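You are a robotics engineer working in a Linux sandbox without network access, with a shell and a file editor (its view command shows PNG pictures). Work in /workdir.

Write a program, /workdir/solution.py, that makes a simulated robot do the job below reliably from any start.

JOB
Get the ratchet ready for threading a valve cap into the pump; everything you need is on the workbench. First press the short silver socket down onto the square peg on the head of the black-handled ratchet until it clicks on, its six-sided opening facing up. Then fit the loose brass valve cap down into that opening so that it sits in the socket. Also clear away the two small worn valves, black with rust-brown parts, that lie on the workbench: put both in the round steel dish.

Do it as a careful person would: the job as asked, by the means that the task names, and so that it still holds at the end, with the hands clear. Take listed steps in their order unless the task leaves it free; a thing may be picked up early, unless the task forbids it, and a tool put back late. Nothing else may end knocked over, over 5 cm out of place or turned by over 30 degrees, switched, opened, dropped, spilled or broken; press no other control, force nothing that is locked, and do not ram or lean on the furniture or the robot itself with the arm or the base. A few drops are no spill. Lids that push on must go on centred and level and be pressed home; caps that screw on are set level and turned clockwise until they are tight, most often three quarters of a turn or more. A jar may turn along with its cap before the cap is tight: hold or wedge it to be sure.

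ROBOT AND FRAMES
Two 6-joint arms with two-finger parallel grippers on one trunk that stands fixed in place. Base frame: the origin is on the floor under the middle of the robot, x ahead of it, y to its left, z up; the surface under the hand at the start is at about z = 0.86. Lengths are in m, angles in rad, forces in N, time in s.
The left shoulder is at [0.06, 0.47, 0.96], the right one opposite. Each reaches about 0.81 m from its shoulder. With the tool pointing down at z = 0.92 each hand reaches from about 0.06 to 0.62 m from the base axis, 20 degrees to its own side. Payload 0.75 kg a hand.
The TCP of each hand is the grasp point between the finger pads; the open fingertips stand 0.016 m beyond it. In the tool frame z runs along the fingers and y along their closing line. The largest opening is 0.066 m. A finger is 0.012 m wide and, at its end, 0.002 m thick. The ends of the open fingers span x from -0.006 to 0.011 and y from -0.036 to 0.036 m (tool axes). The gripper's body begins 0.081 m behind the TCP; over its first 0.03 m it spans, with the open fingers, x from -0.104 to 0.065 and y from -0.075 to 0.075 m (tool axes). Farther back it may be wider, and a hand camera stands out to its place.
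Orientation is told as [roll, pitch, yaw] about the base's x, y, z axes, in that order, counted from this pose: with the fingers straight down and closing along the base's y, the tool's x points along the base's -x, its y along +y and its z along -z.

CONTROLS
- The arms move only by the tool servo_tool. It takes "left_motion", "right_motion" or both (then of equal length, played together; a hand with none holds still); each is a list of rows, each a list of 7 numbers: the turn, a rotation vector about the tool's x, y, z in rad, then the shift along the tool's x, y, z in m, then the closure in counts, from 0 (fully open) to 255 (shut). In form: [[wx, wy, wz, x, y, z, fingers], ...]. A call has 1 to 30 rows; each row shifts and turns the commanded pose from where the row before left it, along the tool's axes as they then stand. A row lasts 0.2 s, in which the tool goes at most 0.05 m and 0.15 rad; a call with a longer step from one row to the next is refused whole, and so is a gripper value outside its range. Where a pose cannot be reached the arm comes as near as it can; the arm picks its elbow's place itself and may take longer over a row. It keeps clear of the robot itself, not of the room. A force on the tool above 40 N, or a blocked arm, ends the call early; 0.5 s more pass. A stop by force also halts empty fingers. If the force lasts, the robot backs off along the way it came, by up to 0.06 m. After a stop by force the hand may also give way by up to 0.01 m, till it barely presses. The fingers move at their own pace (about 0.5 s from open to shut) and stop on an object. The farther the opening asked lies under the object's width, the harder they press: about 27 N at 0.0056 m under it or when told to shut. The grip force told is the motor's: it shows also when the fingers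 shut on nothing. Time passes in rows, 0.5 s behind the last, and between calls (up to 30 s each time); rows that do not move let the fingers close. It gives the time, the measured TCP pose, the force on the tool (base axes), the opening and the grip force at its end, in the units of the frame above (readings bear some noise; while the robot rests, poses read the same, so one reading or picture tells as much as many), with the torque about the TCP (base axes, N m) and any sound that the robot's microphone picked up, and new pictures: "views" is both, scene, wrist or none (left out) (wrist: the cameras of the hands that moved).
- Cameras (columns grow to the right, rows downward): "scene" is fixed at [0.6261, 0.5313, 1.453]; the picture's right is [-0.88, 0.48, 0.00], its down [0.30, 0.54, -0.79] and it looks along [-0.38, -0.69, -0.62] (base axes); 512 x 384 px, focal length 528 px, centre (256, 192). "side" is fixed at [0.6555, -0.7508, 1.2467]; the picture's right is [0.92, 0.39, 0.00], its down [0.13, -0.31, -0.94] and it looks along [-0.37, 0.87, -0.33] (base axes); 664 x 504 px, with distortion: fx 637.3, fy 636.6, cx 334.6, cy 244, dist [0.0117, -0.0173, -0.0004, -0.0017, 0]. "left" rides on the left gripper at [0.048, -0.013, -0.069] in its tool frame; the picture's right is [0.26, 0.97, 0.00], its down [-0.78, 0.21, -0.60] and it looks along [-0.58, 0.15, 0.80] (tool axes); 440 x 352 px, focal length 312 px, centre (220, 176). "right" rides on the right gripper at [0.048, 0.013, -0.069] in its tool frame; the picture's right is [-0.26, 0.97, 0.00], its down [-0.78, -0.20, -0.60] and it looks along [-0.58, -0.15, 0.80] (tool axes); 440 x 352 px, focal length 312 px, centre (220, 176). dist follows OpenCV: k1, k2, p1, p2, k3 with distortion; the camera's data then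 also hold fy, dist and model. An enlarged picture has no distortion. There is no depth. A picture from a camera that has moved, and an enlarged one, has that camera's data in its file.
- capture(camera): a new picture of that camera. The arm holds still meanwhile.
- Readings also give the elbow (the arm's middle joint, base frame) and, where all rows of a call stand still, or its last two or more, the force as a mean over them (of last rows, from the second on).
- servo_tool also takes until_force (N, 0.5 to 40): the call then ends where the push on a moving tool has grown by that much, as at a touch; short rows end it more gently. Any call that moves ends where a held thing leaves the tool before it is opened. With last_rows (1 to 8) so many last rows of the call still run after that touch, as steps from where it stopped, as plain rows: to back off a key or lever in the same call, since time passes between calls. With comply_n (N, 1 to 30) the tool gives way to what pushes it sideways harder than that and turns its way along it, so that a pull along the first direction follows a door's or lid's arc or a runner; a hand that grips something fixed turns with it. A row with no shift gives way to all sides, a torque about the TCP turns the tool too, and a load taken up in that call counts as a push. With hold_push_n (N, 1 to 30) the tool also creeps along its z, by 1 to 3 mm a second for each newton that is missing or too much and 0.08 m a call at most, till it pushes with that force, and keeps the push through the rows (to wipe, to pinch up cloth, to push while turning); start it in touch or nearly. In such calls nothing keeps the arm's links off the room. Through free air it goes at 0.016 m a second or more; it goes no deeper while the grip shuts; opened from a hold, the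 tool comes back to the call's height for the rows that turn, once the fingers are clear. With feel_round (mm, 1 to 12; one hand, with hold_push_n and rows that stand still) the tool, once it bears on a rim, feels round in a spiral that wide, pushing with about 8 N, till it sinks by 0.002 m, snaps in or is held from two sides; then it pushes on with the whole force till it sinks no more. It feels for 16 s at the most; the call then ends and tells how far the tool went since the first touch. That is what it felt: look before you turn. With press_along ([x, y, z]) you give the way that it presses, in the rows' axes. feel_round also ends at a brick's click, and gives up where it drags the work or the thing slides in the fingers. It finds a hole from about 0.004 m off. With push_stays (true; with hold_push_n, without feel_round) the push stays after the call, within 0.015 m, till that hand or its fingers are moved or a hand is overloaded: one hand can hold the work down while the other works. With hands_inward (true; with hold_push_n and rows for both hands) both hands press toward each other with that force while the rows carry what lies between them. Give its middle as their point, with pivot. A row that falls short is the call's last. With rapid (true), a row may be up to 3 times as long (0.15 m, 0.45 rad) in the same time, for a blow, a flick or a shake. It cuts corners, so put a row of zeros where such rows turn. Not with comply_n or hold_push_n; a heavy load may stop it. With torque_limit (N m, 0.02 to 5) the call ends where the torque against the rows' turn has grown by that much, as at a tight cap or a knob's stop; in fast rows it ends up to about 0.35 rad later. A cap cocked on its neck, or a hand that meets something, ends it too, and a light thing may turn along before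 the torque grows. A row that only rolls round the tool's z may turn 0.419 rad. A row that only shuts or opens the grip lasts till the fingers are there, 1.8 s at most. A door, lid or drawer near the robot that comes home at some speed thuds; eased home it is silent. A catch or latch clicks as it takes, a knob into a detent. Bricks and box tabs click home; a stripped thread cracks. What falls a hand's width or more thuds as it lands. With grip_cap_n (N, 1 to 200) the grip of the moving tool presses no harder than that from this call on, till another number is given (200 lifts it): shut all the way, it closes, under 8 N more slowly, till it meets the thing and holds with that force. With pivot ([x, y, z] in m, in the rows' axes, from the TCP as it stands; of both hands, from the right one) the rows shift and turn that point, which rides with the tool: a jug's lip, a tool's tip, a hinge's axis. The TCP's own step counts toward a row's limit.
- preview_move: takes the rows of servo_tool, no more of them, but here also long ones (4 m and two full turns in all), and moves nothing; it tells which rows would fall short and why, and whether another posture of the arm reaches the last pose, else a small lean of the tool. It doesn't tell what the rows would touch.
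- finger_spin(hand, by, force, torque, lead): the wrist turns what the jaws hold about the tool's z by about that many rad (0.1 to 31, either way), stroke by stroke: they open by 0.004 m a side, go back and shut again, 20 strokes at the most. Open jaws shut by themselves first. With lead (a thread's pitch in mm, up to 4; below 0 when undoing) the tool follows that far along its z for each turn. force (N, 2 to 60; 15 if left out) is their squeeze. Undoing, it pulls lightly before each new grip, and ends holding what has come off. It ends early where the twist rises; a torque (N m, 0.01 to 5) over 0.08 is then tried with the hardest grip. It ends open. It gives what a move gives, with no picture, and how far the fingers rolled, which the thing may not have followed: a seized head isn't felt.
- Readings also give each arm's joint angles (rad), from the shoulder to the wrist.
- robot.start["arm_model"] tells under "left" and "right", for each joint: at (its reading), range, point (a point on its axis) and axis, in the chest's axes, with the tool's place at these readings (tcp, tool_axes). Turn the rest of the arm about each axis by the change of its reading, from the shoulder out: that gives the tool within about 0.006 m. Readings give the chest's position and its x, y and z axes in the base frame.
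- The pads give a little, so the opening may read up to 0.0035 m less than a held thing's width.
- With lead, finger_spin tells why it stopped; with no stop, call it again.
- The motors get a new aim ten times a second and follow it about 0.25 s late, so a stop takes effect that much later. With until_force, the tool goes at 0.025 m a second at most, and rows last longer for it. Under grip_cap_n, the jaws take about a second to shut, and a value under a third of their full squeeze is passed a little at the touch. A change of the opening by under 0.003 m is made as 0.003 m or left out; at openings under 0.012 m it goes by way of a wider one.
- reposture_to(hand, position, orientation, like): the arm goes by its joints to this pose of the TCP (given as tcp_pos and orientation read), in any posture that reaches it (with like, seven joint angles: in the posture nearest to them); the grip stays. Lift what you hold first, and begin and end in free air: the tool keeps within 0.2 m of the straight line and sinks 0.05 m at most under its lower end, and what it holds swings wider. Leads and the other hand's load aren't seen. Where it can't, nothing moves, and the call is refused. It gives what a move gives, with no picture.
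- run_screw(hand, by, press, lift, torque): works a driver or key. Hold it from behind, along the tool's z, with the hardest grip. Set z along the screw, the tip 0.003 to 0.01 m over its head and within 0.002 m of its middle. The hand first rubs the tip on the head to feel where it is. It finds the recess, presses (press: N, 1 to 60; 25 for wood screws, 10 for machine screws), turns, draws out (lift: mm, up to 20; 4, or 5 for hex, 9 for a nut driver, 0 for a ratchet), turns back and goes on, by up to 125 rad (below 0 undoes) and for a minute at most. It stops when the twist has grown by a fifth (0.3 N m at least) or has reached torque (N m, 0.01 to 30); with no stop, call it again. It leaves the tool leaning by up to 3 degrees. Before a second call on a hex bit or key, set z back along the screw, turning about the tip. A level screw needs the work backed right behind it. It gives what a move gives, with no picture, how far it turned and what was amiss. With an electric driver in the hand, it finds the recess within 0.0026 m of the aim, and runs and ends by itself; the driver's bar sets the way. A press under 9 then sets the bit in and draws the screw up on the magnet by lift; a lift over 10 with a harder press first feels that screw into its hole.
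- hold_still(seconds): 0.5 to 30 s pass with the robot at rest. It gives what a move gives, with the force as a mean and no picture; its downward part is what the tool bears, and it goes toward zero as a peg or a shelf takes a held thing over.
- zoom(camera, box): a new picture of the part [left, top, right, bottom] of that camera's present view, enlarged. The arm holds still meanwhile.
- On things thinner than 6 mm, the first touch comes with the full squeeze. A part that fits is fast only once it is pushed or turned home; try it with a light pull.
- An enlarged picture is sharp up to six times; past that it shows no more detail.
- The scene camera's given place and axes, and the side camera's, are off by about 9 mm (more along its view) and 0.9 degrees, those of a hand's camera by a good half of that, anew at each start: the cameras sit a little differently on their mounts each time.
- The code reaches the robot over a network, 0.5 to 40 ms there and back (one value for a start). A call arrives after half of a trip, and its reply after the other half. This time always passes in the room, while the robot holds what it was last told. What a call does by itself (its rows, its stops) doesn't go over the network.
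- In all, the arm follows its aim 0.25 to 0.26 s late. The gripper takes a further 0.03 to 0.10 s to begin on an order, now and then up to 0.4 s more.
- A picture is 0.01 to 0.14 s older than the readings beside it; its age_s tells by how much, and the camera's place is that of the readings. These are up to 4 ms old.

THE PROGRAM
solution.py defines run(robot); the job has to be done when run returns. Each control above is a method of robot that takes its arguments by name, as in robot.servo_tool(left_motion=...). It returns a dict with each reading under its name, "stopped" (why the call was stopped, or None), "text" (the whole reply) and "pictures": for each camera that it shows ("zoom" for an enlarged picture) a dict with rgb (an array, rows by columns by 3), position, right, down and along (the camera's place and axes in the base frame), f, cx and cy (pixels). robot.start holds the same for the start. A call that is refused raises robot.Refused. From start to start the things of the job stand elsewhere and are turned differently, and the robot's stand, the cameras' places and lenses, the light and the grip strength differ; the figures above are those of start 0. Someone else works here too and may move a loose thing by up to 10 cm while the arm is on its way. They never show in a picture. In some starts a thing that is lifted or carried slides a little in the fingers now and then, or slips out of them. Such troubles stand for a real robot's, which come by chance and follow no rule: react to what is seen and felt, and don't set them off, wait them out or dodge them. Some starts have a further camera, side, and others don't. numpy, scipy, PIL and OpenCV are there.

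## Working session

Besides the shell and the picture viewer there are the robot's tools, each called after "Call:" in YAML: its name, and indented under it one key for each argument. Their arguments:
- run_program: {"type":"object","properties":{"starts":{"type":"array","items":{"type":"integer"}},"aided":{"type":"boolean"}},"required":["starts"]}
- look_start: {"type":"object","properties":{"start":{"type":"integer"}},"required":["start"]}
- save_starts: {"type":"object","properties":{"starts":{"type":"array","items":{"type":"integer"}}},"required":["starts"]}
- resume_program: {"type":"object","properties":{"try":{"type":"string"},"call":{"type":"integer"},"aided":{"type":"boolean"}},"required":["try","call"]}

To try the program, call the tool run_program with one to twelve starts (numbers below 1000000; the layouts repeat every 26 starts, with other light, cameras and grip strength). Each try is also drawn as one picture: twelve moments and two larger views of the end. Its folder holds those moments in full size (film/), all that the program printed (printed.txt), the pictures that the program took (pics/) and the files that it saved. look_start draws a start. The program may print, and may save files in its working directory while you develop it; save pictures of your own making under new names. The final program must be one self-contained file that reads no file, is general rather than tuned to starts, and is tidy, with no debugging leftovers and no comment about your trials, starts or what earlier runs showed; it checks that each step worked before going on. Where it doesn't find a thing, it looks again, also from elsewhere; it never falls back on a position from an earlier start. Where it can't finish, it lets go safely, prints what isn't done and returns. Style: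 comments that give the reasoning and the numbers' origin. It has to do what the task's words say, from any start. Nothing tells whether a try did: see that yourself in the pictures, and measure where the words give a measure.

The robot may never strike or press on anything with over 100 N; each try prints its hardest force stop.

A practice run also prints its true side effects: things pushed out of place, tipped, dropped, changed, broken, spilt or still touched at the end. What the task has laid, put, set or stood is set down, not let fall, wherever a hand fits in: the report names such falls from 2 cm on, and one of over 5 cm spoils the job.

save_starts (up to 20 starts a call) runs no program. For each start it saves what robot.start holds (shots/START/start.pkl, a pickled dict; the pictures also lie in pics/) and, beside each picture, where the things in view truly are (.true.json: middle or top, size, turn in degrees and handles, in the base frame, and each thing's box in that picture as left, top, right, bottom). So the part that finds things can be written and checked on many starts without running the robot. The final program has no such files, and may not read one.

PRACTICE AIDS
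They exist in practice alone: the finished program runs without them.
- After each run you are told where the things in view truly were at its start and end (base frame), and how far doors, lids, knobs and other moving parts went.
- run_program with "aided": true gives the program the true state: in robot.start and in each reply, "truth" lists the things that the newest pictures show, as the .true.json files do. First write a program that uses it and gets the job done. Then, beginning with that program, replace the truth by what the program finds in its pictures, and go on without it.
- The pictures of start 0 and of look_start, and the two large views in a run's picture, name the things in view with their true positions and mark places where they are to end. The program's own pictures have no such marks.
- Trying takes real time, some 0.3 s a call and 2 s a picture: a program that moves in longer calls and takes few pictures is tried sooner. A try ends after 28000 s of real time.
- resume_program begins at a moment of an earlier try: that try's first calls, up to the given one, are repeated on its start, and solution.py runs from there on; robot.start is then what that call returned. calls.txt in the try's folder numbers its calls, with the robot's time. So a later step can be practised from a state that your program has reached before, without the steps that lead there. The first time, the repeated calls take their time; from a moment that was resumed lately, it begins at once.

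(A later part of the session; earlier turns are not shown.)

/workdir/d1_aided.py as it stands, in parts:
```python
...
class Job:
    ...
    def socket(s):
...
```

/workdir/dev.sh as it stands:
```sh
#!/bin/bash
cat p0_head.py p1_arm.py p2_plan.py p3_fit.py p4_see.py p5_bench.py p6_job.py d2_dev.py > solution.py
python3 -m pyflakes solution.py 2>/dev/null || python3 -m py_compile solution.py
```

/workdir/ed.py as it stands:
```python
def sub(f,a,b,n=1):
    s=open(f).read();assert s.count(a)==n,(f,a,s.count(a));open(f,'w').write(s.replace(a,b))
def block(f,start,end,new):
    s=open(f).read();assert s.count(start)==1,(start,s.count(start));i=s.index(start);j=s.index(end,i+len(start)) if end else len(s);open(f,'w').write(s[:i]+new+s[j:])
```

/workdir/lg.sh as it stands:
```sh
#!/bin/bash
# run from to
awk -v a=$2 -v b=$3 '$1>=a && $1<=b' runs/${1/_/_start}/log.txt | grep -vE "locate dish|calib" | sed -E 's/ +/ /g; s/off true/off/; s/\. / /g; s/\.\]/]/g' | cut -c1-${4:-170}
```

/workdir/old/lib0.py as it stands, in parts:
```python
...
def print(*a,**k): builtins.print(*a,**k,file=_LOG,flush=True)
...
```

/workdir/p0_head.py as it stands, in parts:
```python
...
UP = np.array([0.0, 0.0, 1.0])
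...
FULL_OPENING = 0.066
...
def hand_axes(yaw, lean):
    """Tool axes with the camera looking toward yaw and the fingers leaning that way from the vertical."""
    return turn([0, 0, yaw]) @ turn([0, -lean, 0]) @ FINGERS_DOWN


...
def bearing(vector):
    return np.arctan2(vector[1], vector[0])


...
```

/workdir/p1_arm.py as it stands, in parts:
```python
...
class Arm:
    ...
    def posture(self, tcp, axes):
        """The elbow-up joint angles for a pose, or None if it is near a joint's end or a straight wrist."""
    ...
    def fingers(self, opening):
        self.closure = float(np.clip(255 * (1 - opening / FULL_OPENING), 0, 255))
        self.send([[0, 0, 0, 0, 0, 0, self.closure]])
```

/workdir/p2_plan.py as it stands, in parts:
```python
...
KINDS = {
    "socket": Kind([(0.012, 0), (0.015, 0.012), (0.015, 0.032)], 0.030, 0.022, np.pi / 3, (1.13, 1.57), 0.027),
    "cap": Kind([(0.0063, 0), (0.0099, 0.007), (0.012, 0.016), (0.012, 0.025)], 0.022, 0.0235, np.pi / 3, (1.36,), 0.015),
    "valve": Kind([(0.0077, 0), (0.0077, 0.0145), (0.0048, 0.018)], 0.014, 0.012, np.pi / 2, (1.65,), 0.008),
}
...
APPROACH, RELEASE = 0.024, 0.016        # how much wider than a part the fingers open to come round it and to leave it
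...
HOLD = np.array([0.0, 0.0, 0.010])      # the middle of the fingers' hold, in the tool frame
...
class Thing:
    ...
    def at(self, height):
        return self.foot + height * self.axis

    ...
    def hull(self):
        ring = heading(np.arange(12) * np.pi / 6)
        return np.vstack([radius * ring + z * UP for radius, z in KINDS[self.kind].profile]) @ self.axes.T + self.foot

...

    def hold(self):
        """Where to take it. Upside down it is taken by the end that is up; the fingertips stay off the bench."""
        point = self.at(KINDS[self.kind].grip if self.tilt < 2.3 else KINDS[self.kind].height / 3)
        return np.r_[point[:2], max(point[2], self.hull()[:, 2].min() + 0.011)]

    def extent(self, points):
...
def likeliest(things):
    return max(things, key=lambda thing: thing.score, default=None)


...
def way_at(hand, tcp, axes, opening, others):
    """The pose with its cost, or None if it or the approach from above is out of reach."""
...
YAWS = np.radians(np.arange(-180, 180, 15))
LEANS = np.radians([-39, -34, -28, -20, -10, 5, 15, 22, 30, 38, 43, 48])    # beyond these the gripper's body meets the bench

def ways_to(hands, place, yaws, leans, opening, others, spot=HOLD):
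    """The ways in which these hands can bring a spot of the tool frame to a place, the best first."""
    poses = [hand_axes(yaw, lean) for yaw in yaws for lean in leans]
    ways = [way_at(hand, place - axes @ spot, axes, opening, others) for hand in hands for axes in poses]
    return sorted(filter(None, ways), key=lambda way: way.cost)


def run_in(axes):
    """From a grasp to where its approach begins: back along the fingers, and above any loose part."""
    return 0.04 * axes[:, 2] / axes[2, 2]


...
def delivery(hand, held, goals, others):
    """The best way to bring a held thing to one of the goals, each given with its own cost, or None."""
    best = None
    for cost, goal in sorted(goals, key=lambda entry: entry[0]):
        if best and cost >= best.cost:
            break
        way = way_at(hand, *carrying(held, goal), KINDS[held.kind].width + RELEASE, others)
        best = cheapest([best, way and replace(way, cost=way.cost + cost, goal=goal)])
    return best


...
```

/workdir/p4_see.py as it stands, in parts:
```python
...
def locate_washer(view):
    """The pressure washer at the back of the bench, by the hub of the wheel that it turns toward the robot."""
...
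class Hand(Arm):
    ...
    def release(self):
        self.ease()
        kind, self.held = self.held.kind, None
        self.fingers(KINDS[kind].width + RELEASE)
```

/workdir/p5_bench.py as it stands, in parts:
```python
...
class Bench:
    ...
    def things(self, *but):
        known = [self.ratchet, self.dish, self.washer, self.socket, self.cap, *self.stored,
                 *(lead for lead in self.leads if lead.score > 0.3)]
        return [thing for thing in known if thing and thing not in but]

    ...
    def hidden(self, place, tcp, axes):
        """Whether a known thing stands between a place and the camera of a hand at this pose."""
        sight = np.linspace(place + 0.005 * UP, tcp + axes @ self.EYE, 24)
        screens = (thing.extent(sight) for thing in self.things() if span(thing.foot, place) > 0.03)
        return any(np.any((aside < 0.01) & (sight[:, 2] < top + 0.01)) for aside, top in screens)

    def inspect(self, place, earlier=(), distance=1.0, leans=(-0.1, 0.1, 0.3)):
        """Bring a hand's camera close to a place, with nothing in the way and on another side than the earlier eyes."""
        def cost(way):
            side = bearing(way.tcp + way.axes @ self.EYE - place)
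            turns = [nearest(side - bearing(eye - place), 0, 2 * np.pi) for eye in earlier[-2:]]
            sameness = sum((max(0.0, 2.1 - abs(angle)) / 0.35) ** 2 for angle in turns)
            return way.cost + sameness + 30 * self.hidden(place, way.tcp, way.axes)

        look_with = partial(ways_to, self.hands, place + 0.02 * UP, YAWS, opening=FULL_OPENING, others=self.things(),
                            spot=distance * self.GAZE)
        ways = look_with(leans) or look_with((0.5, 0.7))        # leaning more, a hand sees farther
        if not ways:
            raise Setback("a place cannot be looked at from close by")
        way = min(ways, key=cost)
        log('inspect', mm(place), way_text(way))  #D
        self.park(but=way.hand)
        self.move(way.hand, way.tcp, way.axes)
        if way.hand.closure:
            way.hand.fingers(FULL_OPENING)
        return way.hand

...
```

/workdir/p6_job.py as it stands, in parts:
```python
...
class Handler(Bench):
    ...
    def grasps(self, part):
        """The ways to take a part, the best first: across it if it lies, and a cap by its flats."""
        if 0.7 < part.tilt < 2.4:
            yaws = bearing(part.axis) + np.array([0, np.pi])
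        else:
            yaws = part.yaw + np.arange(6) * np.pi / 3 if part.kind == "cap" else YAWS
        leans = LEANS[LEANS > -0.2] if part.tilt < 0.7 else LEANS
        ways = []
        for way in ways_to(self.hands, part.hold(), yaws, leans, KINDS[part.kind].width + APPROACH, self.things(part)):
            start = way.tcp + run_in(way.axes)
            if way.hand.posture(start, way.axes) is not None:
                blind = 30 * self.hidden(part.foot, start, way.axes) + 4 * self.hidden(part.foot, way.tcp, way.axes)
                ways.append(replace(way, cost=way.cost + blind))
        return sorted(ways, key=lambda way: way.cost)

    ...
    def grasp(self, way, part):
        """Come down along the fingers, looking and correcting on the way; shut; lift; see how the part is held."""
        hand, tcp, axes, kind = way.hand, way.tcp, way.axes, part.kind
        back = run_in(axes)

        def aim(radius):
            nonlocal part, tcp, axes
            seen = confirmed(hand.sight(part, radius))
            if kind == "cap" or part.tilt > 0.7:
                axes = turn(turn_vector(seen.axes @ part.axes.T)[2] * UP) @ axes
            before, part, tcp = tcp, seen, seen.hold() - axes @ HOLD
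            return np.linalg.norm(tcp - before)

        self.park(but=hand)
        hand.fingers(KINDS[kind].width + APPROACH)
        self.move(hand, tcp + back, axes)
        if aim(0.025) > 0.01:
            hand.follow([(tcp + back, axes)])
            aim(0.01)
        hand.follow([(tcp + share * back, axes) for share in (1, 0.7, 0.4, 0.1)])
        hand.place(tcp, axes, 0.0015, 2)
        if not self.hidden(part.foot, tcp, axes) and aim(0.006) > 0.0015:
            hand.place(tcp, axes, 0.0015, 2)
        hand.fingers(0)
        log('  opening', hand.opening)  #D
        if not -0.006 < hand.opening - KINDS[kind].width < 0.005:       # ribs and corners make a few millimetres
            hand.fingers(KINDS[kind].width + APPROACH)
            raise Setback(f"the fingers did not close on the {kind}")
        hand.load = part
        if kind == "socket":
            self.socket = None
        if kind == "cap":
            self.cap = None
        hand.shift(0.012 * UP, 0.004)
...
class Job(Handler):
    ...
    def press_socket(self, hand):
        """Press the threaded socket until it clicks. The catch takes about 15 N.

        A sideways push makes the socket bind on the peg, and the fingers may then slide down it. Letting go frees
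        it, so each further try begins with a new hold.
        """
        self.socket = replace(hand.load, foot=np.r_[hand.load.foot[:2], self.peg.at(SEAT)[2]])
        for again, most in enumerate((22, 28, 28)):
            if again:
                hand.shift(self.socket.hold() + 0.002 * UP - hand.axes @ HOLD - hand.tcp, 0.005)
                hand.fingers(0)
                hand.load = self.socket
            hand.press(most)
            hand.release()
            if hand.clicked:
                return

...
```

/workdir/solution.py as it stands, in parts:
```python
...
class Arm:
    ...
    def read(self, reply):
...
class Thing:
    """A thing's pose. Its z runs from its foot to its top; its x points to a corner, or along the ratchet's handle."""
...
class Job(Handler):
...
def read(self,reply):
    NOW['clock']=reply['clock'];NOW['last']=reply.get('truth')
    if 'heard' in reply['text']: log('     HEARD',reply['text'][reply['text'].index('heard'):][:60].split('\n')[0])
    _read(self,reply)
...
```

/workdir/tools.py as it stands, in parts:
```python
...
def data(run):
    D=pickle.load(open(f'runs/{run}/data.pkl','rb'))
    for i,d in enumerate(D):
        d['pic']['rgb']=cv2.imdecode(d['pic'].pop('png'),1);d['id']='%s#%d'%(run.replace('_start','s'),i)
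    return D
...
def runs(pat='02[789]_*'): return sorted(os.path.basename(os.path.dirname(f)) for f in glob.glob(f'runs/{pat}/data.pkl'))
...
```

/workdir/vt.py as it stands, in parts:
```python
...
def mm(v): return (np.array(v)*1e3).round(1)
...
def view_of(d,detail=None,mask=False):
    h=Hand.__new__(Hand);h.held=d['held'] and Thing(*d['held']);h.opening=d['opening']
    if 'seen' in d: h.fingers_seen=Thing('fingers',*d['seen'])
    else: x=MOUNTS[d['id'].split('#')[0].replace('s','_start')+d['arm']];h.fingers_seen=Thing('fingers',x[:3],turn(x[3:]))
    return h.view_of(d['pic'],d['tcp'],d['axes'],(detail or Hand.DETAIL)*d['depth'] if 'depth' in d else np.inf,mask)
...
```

```bash
cd /workdir; grep -n "\.width\|\.hold()" p?_*.py; cat > e1.py <<'E'
from ed import *
sub('p2_plan.py','''    def hold(self):
        """Where to take it. Upside down it is taken by the end that is up; the fingertips stay off the bench."""
        point = self.at(KINDS[self.kind].grip if self.tilt < 2.3 else KINDS[self.kind].height / 3)
        return np.r_[point[:2], max(point[2], self.hull()[:, 2].min() + 0.011)]
''','''    def breadth(self, axes=np.eye(3)):
        """Its size between fingers with these axes, which take it across or from end to end."""
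        return KINDS[self.kind].height if abs(self.axis @ axes[:, 1]) > 0.7 else KINDS[self.kind].width

    def hold(self, axes):
        """Where such fingers take it. Upside down it is taken by the end that is up; the fingertips stay off the bench."""
        kind = KINDS[self.kind]
        point = self.middle if self.breadth(axes) == kind.height else self.at(kind.grip if self.tilt < 2.3 else kind.height / 3)
        return np.r_[point[:2], max(point[2], self.hull()[:, 2].min() + 0.011)]
''')
sub('p2_plan.py','KINDS[held.kind].width + RELEASE','held.breadth() + RELEASE')
block('p2_plan.py','def ways_to(','def run_in(','')
sub('p4_see.py','''        kind, self.held = self.held.kind, None
        self.fingers(KINDS[kind].width + RELEASE)
''','''        opening, self.held = self.held.breadth() + RELEASE, None
        self.fingers(opening)
''')
block('p5_bench.py','        look_with = partial(','        ways = look_with(leans)','''        def look_with(leans):
            poses = [hand_axes(yaw, lean) for yaw in YAWS for lean in leans]
            return list(filter(None, (way_at(hand, place + 0.02 * UP - distance * axes @ self.GAZE, axes, FULL_OPENING, self.things())
                                      for hand in self.hands for axes in poses)))

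''')
block('p6_job.py','''        """The ways to take a part, the best first: across''','        return sorted(ways, key','''        """The ways to take a part, the best first: a cap by its flats, and a lying part across or else end to end."""
        if 0.7 < part.tilt < 2.4:
            yaws = bearing(part.axis) + np.arange(4) * np.pi / 2
        else:
            yaws = part.yaw + np.arange(6) * np.pi / 3 if part.kind == "cap" else YAWS
        ways = []
        for hand, yaw, lean in product(self.hands, yaws, LEANS[LEANS > -0.2] if part.tilt < 0.7 else LEANS):
            axes = hand_axes(yaw, lean)
            tcp, breadth = part.hold(axes) - axes @ HOLD, part.breadth(axes)
            way = way_at(hand, tcp, axes, breadth + APPROACH, self.things(part))
            if way and hand.posture(tcp + run_in(axes), axes) is not None:
                blind = 30 * self.hidden(part.foot, tcp + run_in(axes), axes) + 4 * self.hidden(part.foot, tcp, axes)
                ways.append(replace(way, cost=way.cost + blind + 10 * (breadth != KINDS[part.kind].width)))
''')
sub('p6_job.py','        back = run_in(axes)\n','        back, breadth = run_in(axes), part.breadth(axes)\n')
sub('p6_job.py','seen.hold() - axes','seen.hold(axes) - axes')
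sub('p6_job.py','hand.fingers(KINDS[kind].width + APPROACH)','hand.fingers(breadth + APPROACH)',2)
sub('p6_job.py','hand.opening - KINDS[kind].width <','hand.opening - breadth <')
sub('p6_job.py','self.socket.hold() + 0.002','self.socket.hold(hand.axes) + 0.002')
E
python3 e1.py; ./dev.sh; python3 t_plan3.py 1 & python3 t_plan3.py 2 > a.txt; wait; cat a.txt
```

```text
p2_plan.py:213:        way = way_at(hand, *carrying(held, goal), KINDS[held.kind].width + RELEASE, others)
p4_see.py:440:        self.fingers(KINDS[kind].width + RELEASE)
p6_job.py:16:        for way in ways_to(self.hands, part.hold(), yaws, leans, KINDS[part.kind].width + APPROACH, self.things(part)):
p6_job.py:67:            before, part, tcp = tcp, seen, seen.hold() - axes @ HOLD
p6_job.py:71:        hand.fingers(KINDS[kind].width + APPROACH)
p6_job.py:82:        if not -0.006 < hand.opening - KINDS[kind].width < 0.005:       # ribs and corners make a few millimetres
p6_job.py:83:            hand.fingers(KINDS[kind].width + APPROACH)
p6_job.py:327:                hand.shift(self.socket.hold() + 0.002 * UP - hand.axes @ HOLD - hand.tcp, 0.005)
2 socket lying [434. 293.] axis 29 wash gap 132 None>l-151/15 c18
14 valve lying [407.  87.] axis 26 wash gap 164 r-154/-34 c27>l26/-39 c20
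16 socket lying [475.  89.] axis 70 wash gap 91 None>l70/-10 c22
19 valve lying [ 440. -220.] axis 45 wash gap 81 r-45/22 c24
20 cap lying [527. -48.] axis 10 wash gap 44 None>r10/43 c20
21 socket lying [526. 140.] axis 67 wash gap 90 None>l-23/22 c27
21 cap lying [576.  87.] axis -135 wash gap 40 None>l-45/48 c30
21 valve lying [426.  86.] axis 20 wash gap 145 r-160/-39 c39>l20/5 c18
24 cap lying [381. 153.] axis -165 wash gap 170 None>l15/38 c19
[ 6.  12.5 18. ]
0 cap lying [564.  85.] axis -96 wash gap 52 None>l-6/38 c28
1 socket lying [456. -90.] axis 75 wash gap 65 None>r75/30 c29
3 cap lying [483.  34.] axis 73 wash gap 51 None>l-17/38 c28
6 cap lying [533.  75.] axis 84 wash gap 33 None>l-6/43 c28
7 socket lying [509. 342.] axis 84 wash gap 57 None>l-6/30 c28
7 cap lying [489. -68.] axis 74 wash gap 32 None>r-16/43 c31
14 cap lying [439.  49.] axis 5 wash gap 132 None>l5/22 c18
17 cap lying [362. 255.] axis 168 wash gap 204 None>l-12/-10 c18
[ 2.    9.75 17.3 ]
```

```bash
cd /workdir; cp solution.py /tmp/sol.py; cat >> solution.py <<'E'
_init=Job.__init__
def __init(self,robot):
    _init(self,robot);self.hands[0].clicked=True;self.socket=Thing('socket',np.array([0.31,0,0.88]))
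Job.__init__=__init
E
```

```text
(no output)
```

Call:
resume_program:
  try: "048_start29"
  call: 113
  aided: true

```text
start 29: the program ran to its end; ended at 384 s after 248 calls; force stops 0; side effects: none; picture: runs/049_start29/film.png
truly, at the start (base frame, m): ratchet wrench drive middle [0.31, -0.008, 0.887], turned to -0.0 degrees (shut 0.0, open 360.0); brass valve cap middle [0.47, -0.029, 0.873], turned 65.0 degrees; wrench socket middle [0.437, 0.114, 0.876], turned 17.0 degrees; worn valve middle [0.365, 0.052, 0.869], turned -133.0 degrees; steel parts dish middle [0.397, -0.202, 0.881], turned 42.0 degrees; worn valve middle [0.413, -0.02, 0.869], turned 11.0 degrees; ratchet wrench middle [0.31, 0.103, 0.874], turned -90.0 degrees; ratchet wrench reversing dial middle [0.31, -0.008, 0.863], turned to -0.0 degrees (shut 0.0, open 40.0); wheel middle [0.543, -0.134, 0.962], turned to -0.0 degrees (shut 0.0, open 360.0); off button middle [0.566, -0.162, 1.194], slid to -0.0 (shut 0.0, open 0.004); on button middle [0.566, -0.162, 1.214], slid to -0.0 (shut 0.0, open 0.004); relief valve middle [0.63, 0.011, 1.144], turned 0.0 degrees; brass blanking plug middle [0.635, 0.033, 1.208], turned 0.0 degrees; flat screwdriver middle [0.502, 0.418, 0.87], turned 1.0 degrees; warning tag middle [0.639, -0.305, 1.099], turned to -0.0 degrees (shut 0.0, open 80.0); pressure knob middle [0.639, 0.168, 1.279], turned to 0.0 degrees (shut 0.0, open 330.0)
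truly, at the end (base frame, m): ratchet wrench drive middle [0.312, -0.01, 0.887], turned to 0.5 degrees (shut 0.0, open 360.0); brass valve cap middle [0.313, -0.01, 0.91], turned 126.0 degrees; wrench socket middle [0.312, -0.01, 0.898], turned 6.0 degrees; worn valve middle [0.381, -0.224, 0.883], turned -102.0 degrees; steel parts dish middle [0.397, -0.202, 0.881], turned 42.0 degrees; worn valve middle [0.405, -0.177, 0.883], turned 9.0 degrees; ratchet wrench middle [0.311, 0.101, 0.874], turned -90.0 degrees; off button middle [0.566, -0.162, 1.194], slid to -0.0 (shut 0.0, open 0.004); on button middle [0.566, -0.162, 1.214], slid to -0.0 (shut 0.0, open 0.004); flat screwdriver middle [0.502, 0.418, 0.87], turned 1.0 degrees; wheel middle [0.543, -0.134, 0.962], turned to -0.0 degrees (shut 0.0, open 360.0); torque setting grip middle [0.398, 0.509, 0.874], turned to 0.0 degrees (shut 0.0, open 300.0); warning tag middle [0.639, -0.305, 1.099], turned to -0.0 degrees (shut 0.0, open 80.0); ratchet wrench reversing dial middle [0.312, -0.01, 0.863], turned to 0.6 degrees (shut 0.0, open 40.0); long-nose pliers middle [0.403, 0.587, 0.866], turned 8.0 degrees; pressure knob middle [0.639, 0.168, 1.279], turned to 0.0 degrees (shut 0.0, open 330.0)
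truly, parts that move: ratchet wrench drive turns from 0 (shut) to 360 (open) degrees: -0 at the start, -0.1 to 0.5 on the way, 0.5 at the end; ratchet wrench reversing dial turns from 0 (shut) to 40 (open) degrees: -0 at the start, -0 to 0.6 on the way, 0.6 at the end; wheel turns from 0 (shut) to 360 (open) degrees: -0 at the start, -0 to -0 on the way, -0 at the end; off button slides from 0 (shut) to 4 (open) mm: -0 at the start, -0 to -0 on the way, -0 at the end; on button slides from 0 (shut) to 4 (open) mm: -0 at the start, -0 to -0 on the way, -0 at the end; warning tag turns from 0 (shut) to 80 (open) degrees: -0 at the start, -0 to -0 on the way, -0 at the end; pressure knob turns from 0 (shut) to 330 (open) degrees: 0 at the start, 0 to 0 on the way, 0 at the end; torque setting grip turns from 0 (shut) to 300 (open) degrees: 0 at the start, 0 to 0 on the way, 0 at the end
Done: the socket has clicked on, the cap sits in it, and both valves are in the dish.
```

```bash
cd /workdir; ./lg.sh 049_29 0 290 150 | grep -E "survey|fetch|aside|opening|load|seat|SETB|HEARD"; python3 - <<'E'
s=open('solution.py').read()
a='10 * (breadth != KINDS[part.kind].width)';assert a in s
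open('solution.py','w').write(s.replace(a,'(-10 if part.foot[0]>0.48 else 10) * (breadth != KINDS[part.kind].width)'))
E
```

```text
 145 survey ratchet(321,-3,0 t0 y90 s0.55) dish(392,-209,1 t0 y-1 s0.88) washer(543,-134,102 t89 y-2 s0.91) valve(417,1,0 t0 y0 s1.00) valve(380,46,0 
 157 fetch cap(504,28,5 t76 y123 s0.62) direct None best [left yaw -36 lean 38 cost 27.2]
 173 opening 0.0242
 176 #16 load cap(504,21,19 t85 y136 s0.50) d [ 3 -2.1 2 ] | off [ 5 -4 -1] tilt 91
 176 aside [left yaw -30 lean 22 cost 12.6] cap(403,230,11 t86 y144 s0.50)
 183 #17 load? cap(398,230,30 t90 y148 s0.47) d [-3.3 1.1 -1.4] | off [ 2 -0 -2] tilt 92
 183 #18 load? cap(400,230,29 t90 y150 s0.58) d [-1.8 0.9 -1.6] | off [ 3 -0 -2] tilt 92
 183 #19 load cap(400,230,29 t90 y150 s0.62) d [-2 1.2 -2 ] | off [ 3 0 -1] tilt 92
 198 fetch cap(400,232,5 t76 y133 s0.74) direct None best [left yaw -116 lean 38 cost 22.3]
 215 opening 0.024
 218 #26 load cap(394,227,19 t79 y137 s0.65) d [ 1.7 -1.3 0.6] | off [-4 -0 0] tilt 78
 218 aside [left yaw -30 lean -39 cost 3.9] cap(391,260,0 t3 y-180 s0.65)
 226 #27 load cap(396,261,19 t4 y-180 s0.62) d [ 0.2 -0.5 -0.4] | off [5 2 2] tilt 3
 242 fetch cap(388,263,-1 t2 y1 s0.70) direct [left yaw -59 lean 15 cost 0.2] best [left yaw -59 lean 15 cost 0.2]
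 257 opening 0.021
 259 #34 load cap(388,260,9 t3 y-0 s0.61) d [ 0.4 -0.1 -0.7] | off [ 0 -0 -1] tilt 1
 259 seat [left yaw -58 lean 17 cost 0.0]
 264 #35 load cap(353,53,80 t2 y2 s0.60) d [-0.2 0.5 1.3] | off [2 2 1] tilt 1
 268 #38 load cap(336,15,61 t3 y2 s0.65) d [-0 -0.1 -0.4] | off [4 2 1] tilt 1
 271 #41 load cap(306,-25,62 t4 y2 s0.65) d [ 0.3 -0 -0.1] | off [4 2 2] tilt 3
 273 #44 load cap(323,-6,65 t4 y5 s0.63) d [-0.2 -0.5 -0.2] | off [4 2 2] tilt 3
```

```bash
cd /workdir; ./dev.sh; cat > t_wheel.py <<'E'
exec(open('vt.py').read())
E=[]
for r in runs('04[2689]_*'):
    D=data(r);c=np.array([t for d in D[:6] for t in d['truth'] if t['name']=='wheel'][0]['centre'])
    f=likeliest(locate_washer(view_of(d)) for d in D[:6]);E.append(f.foot-c);print('%.2f(%.0f %.0f)'%(f.score,*mm(f.foot-c)[:2]),end=' ')
E=np.array(E);print('\n',mm(np.nanmean(E,0)),mm(np.nanstd(E,0)))
E
python3 t_wheel.py
```

```text
0.92(-10 0) 0.94(-12 5) 0.92(-14 -2) 0.94(-8 -8) 0.92(-22 18) 0.91(-10 -12) 0.93(-14 6) 0.94(-12 5) 0.90(-10 -15) 0.63(6 27) 0.92(-18 13) 0.90(-14 1) 0.92(-12 -7) 0.91(-9 -18) 0.91(-13 2) 0.93(-6 -17) 0.91(-15 5) 0.90(-13 6) 0.90(-5 9) 0.91(-11 4) 0.75(1 20) 0.92(-13 -7) 0.91(-0 -0) 
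 [-10.3   1.6   0. ] [ 6.  11.3  0. ]
```

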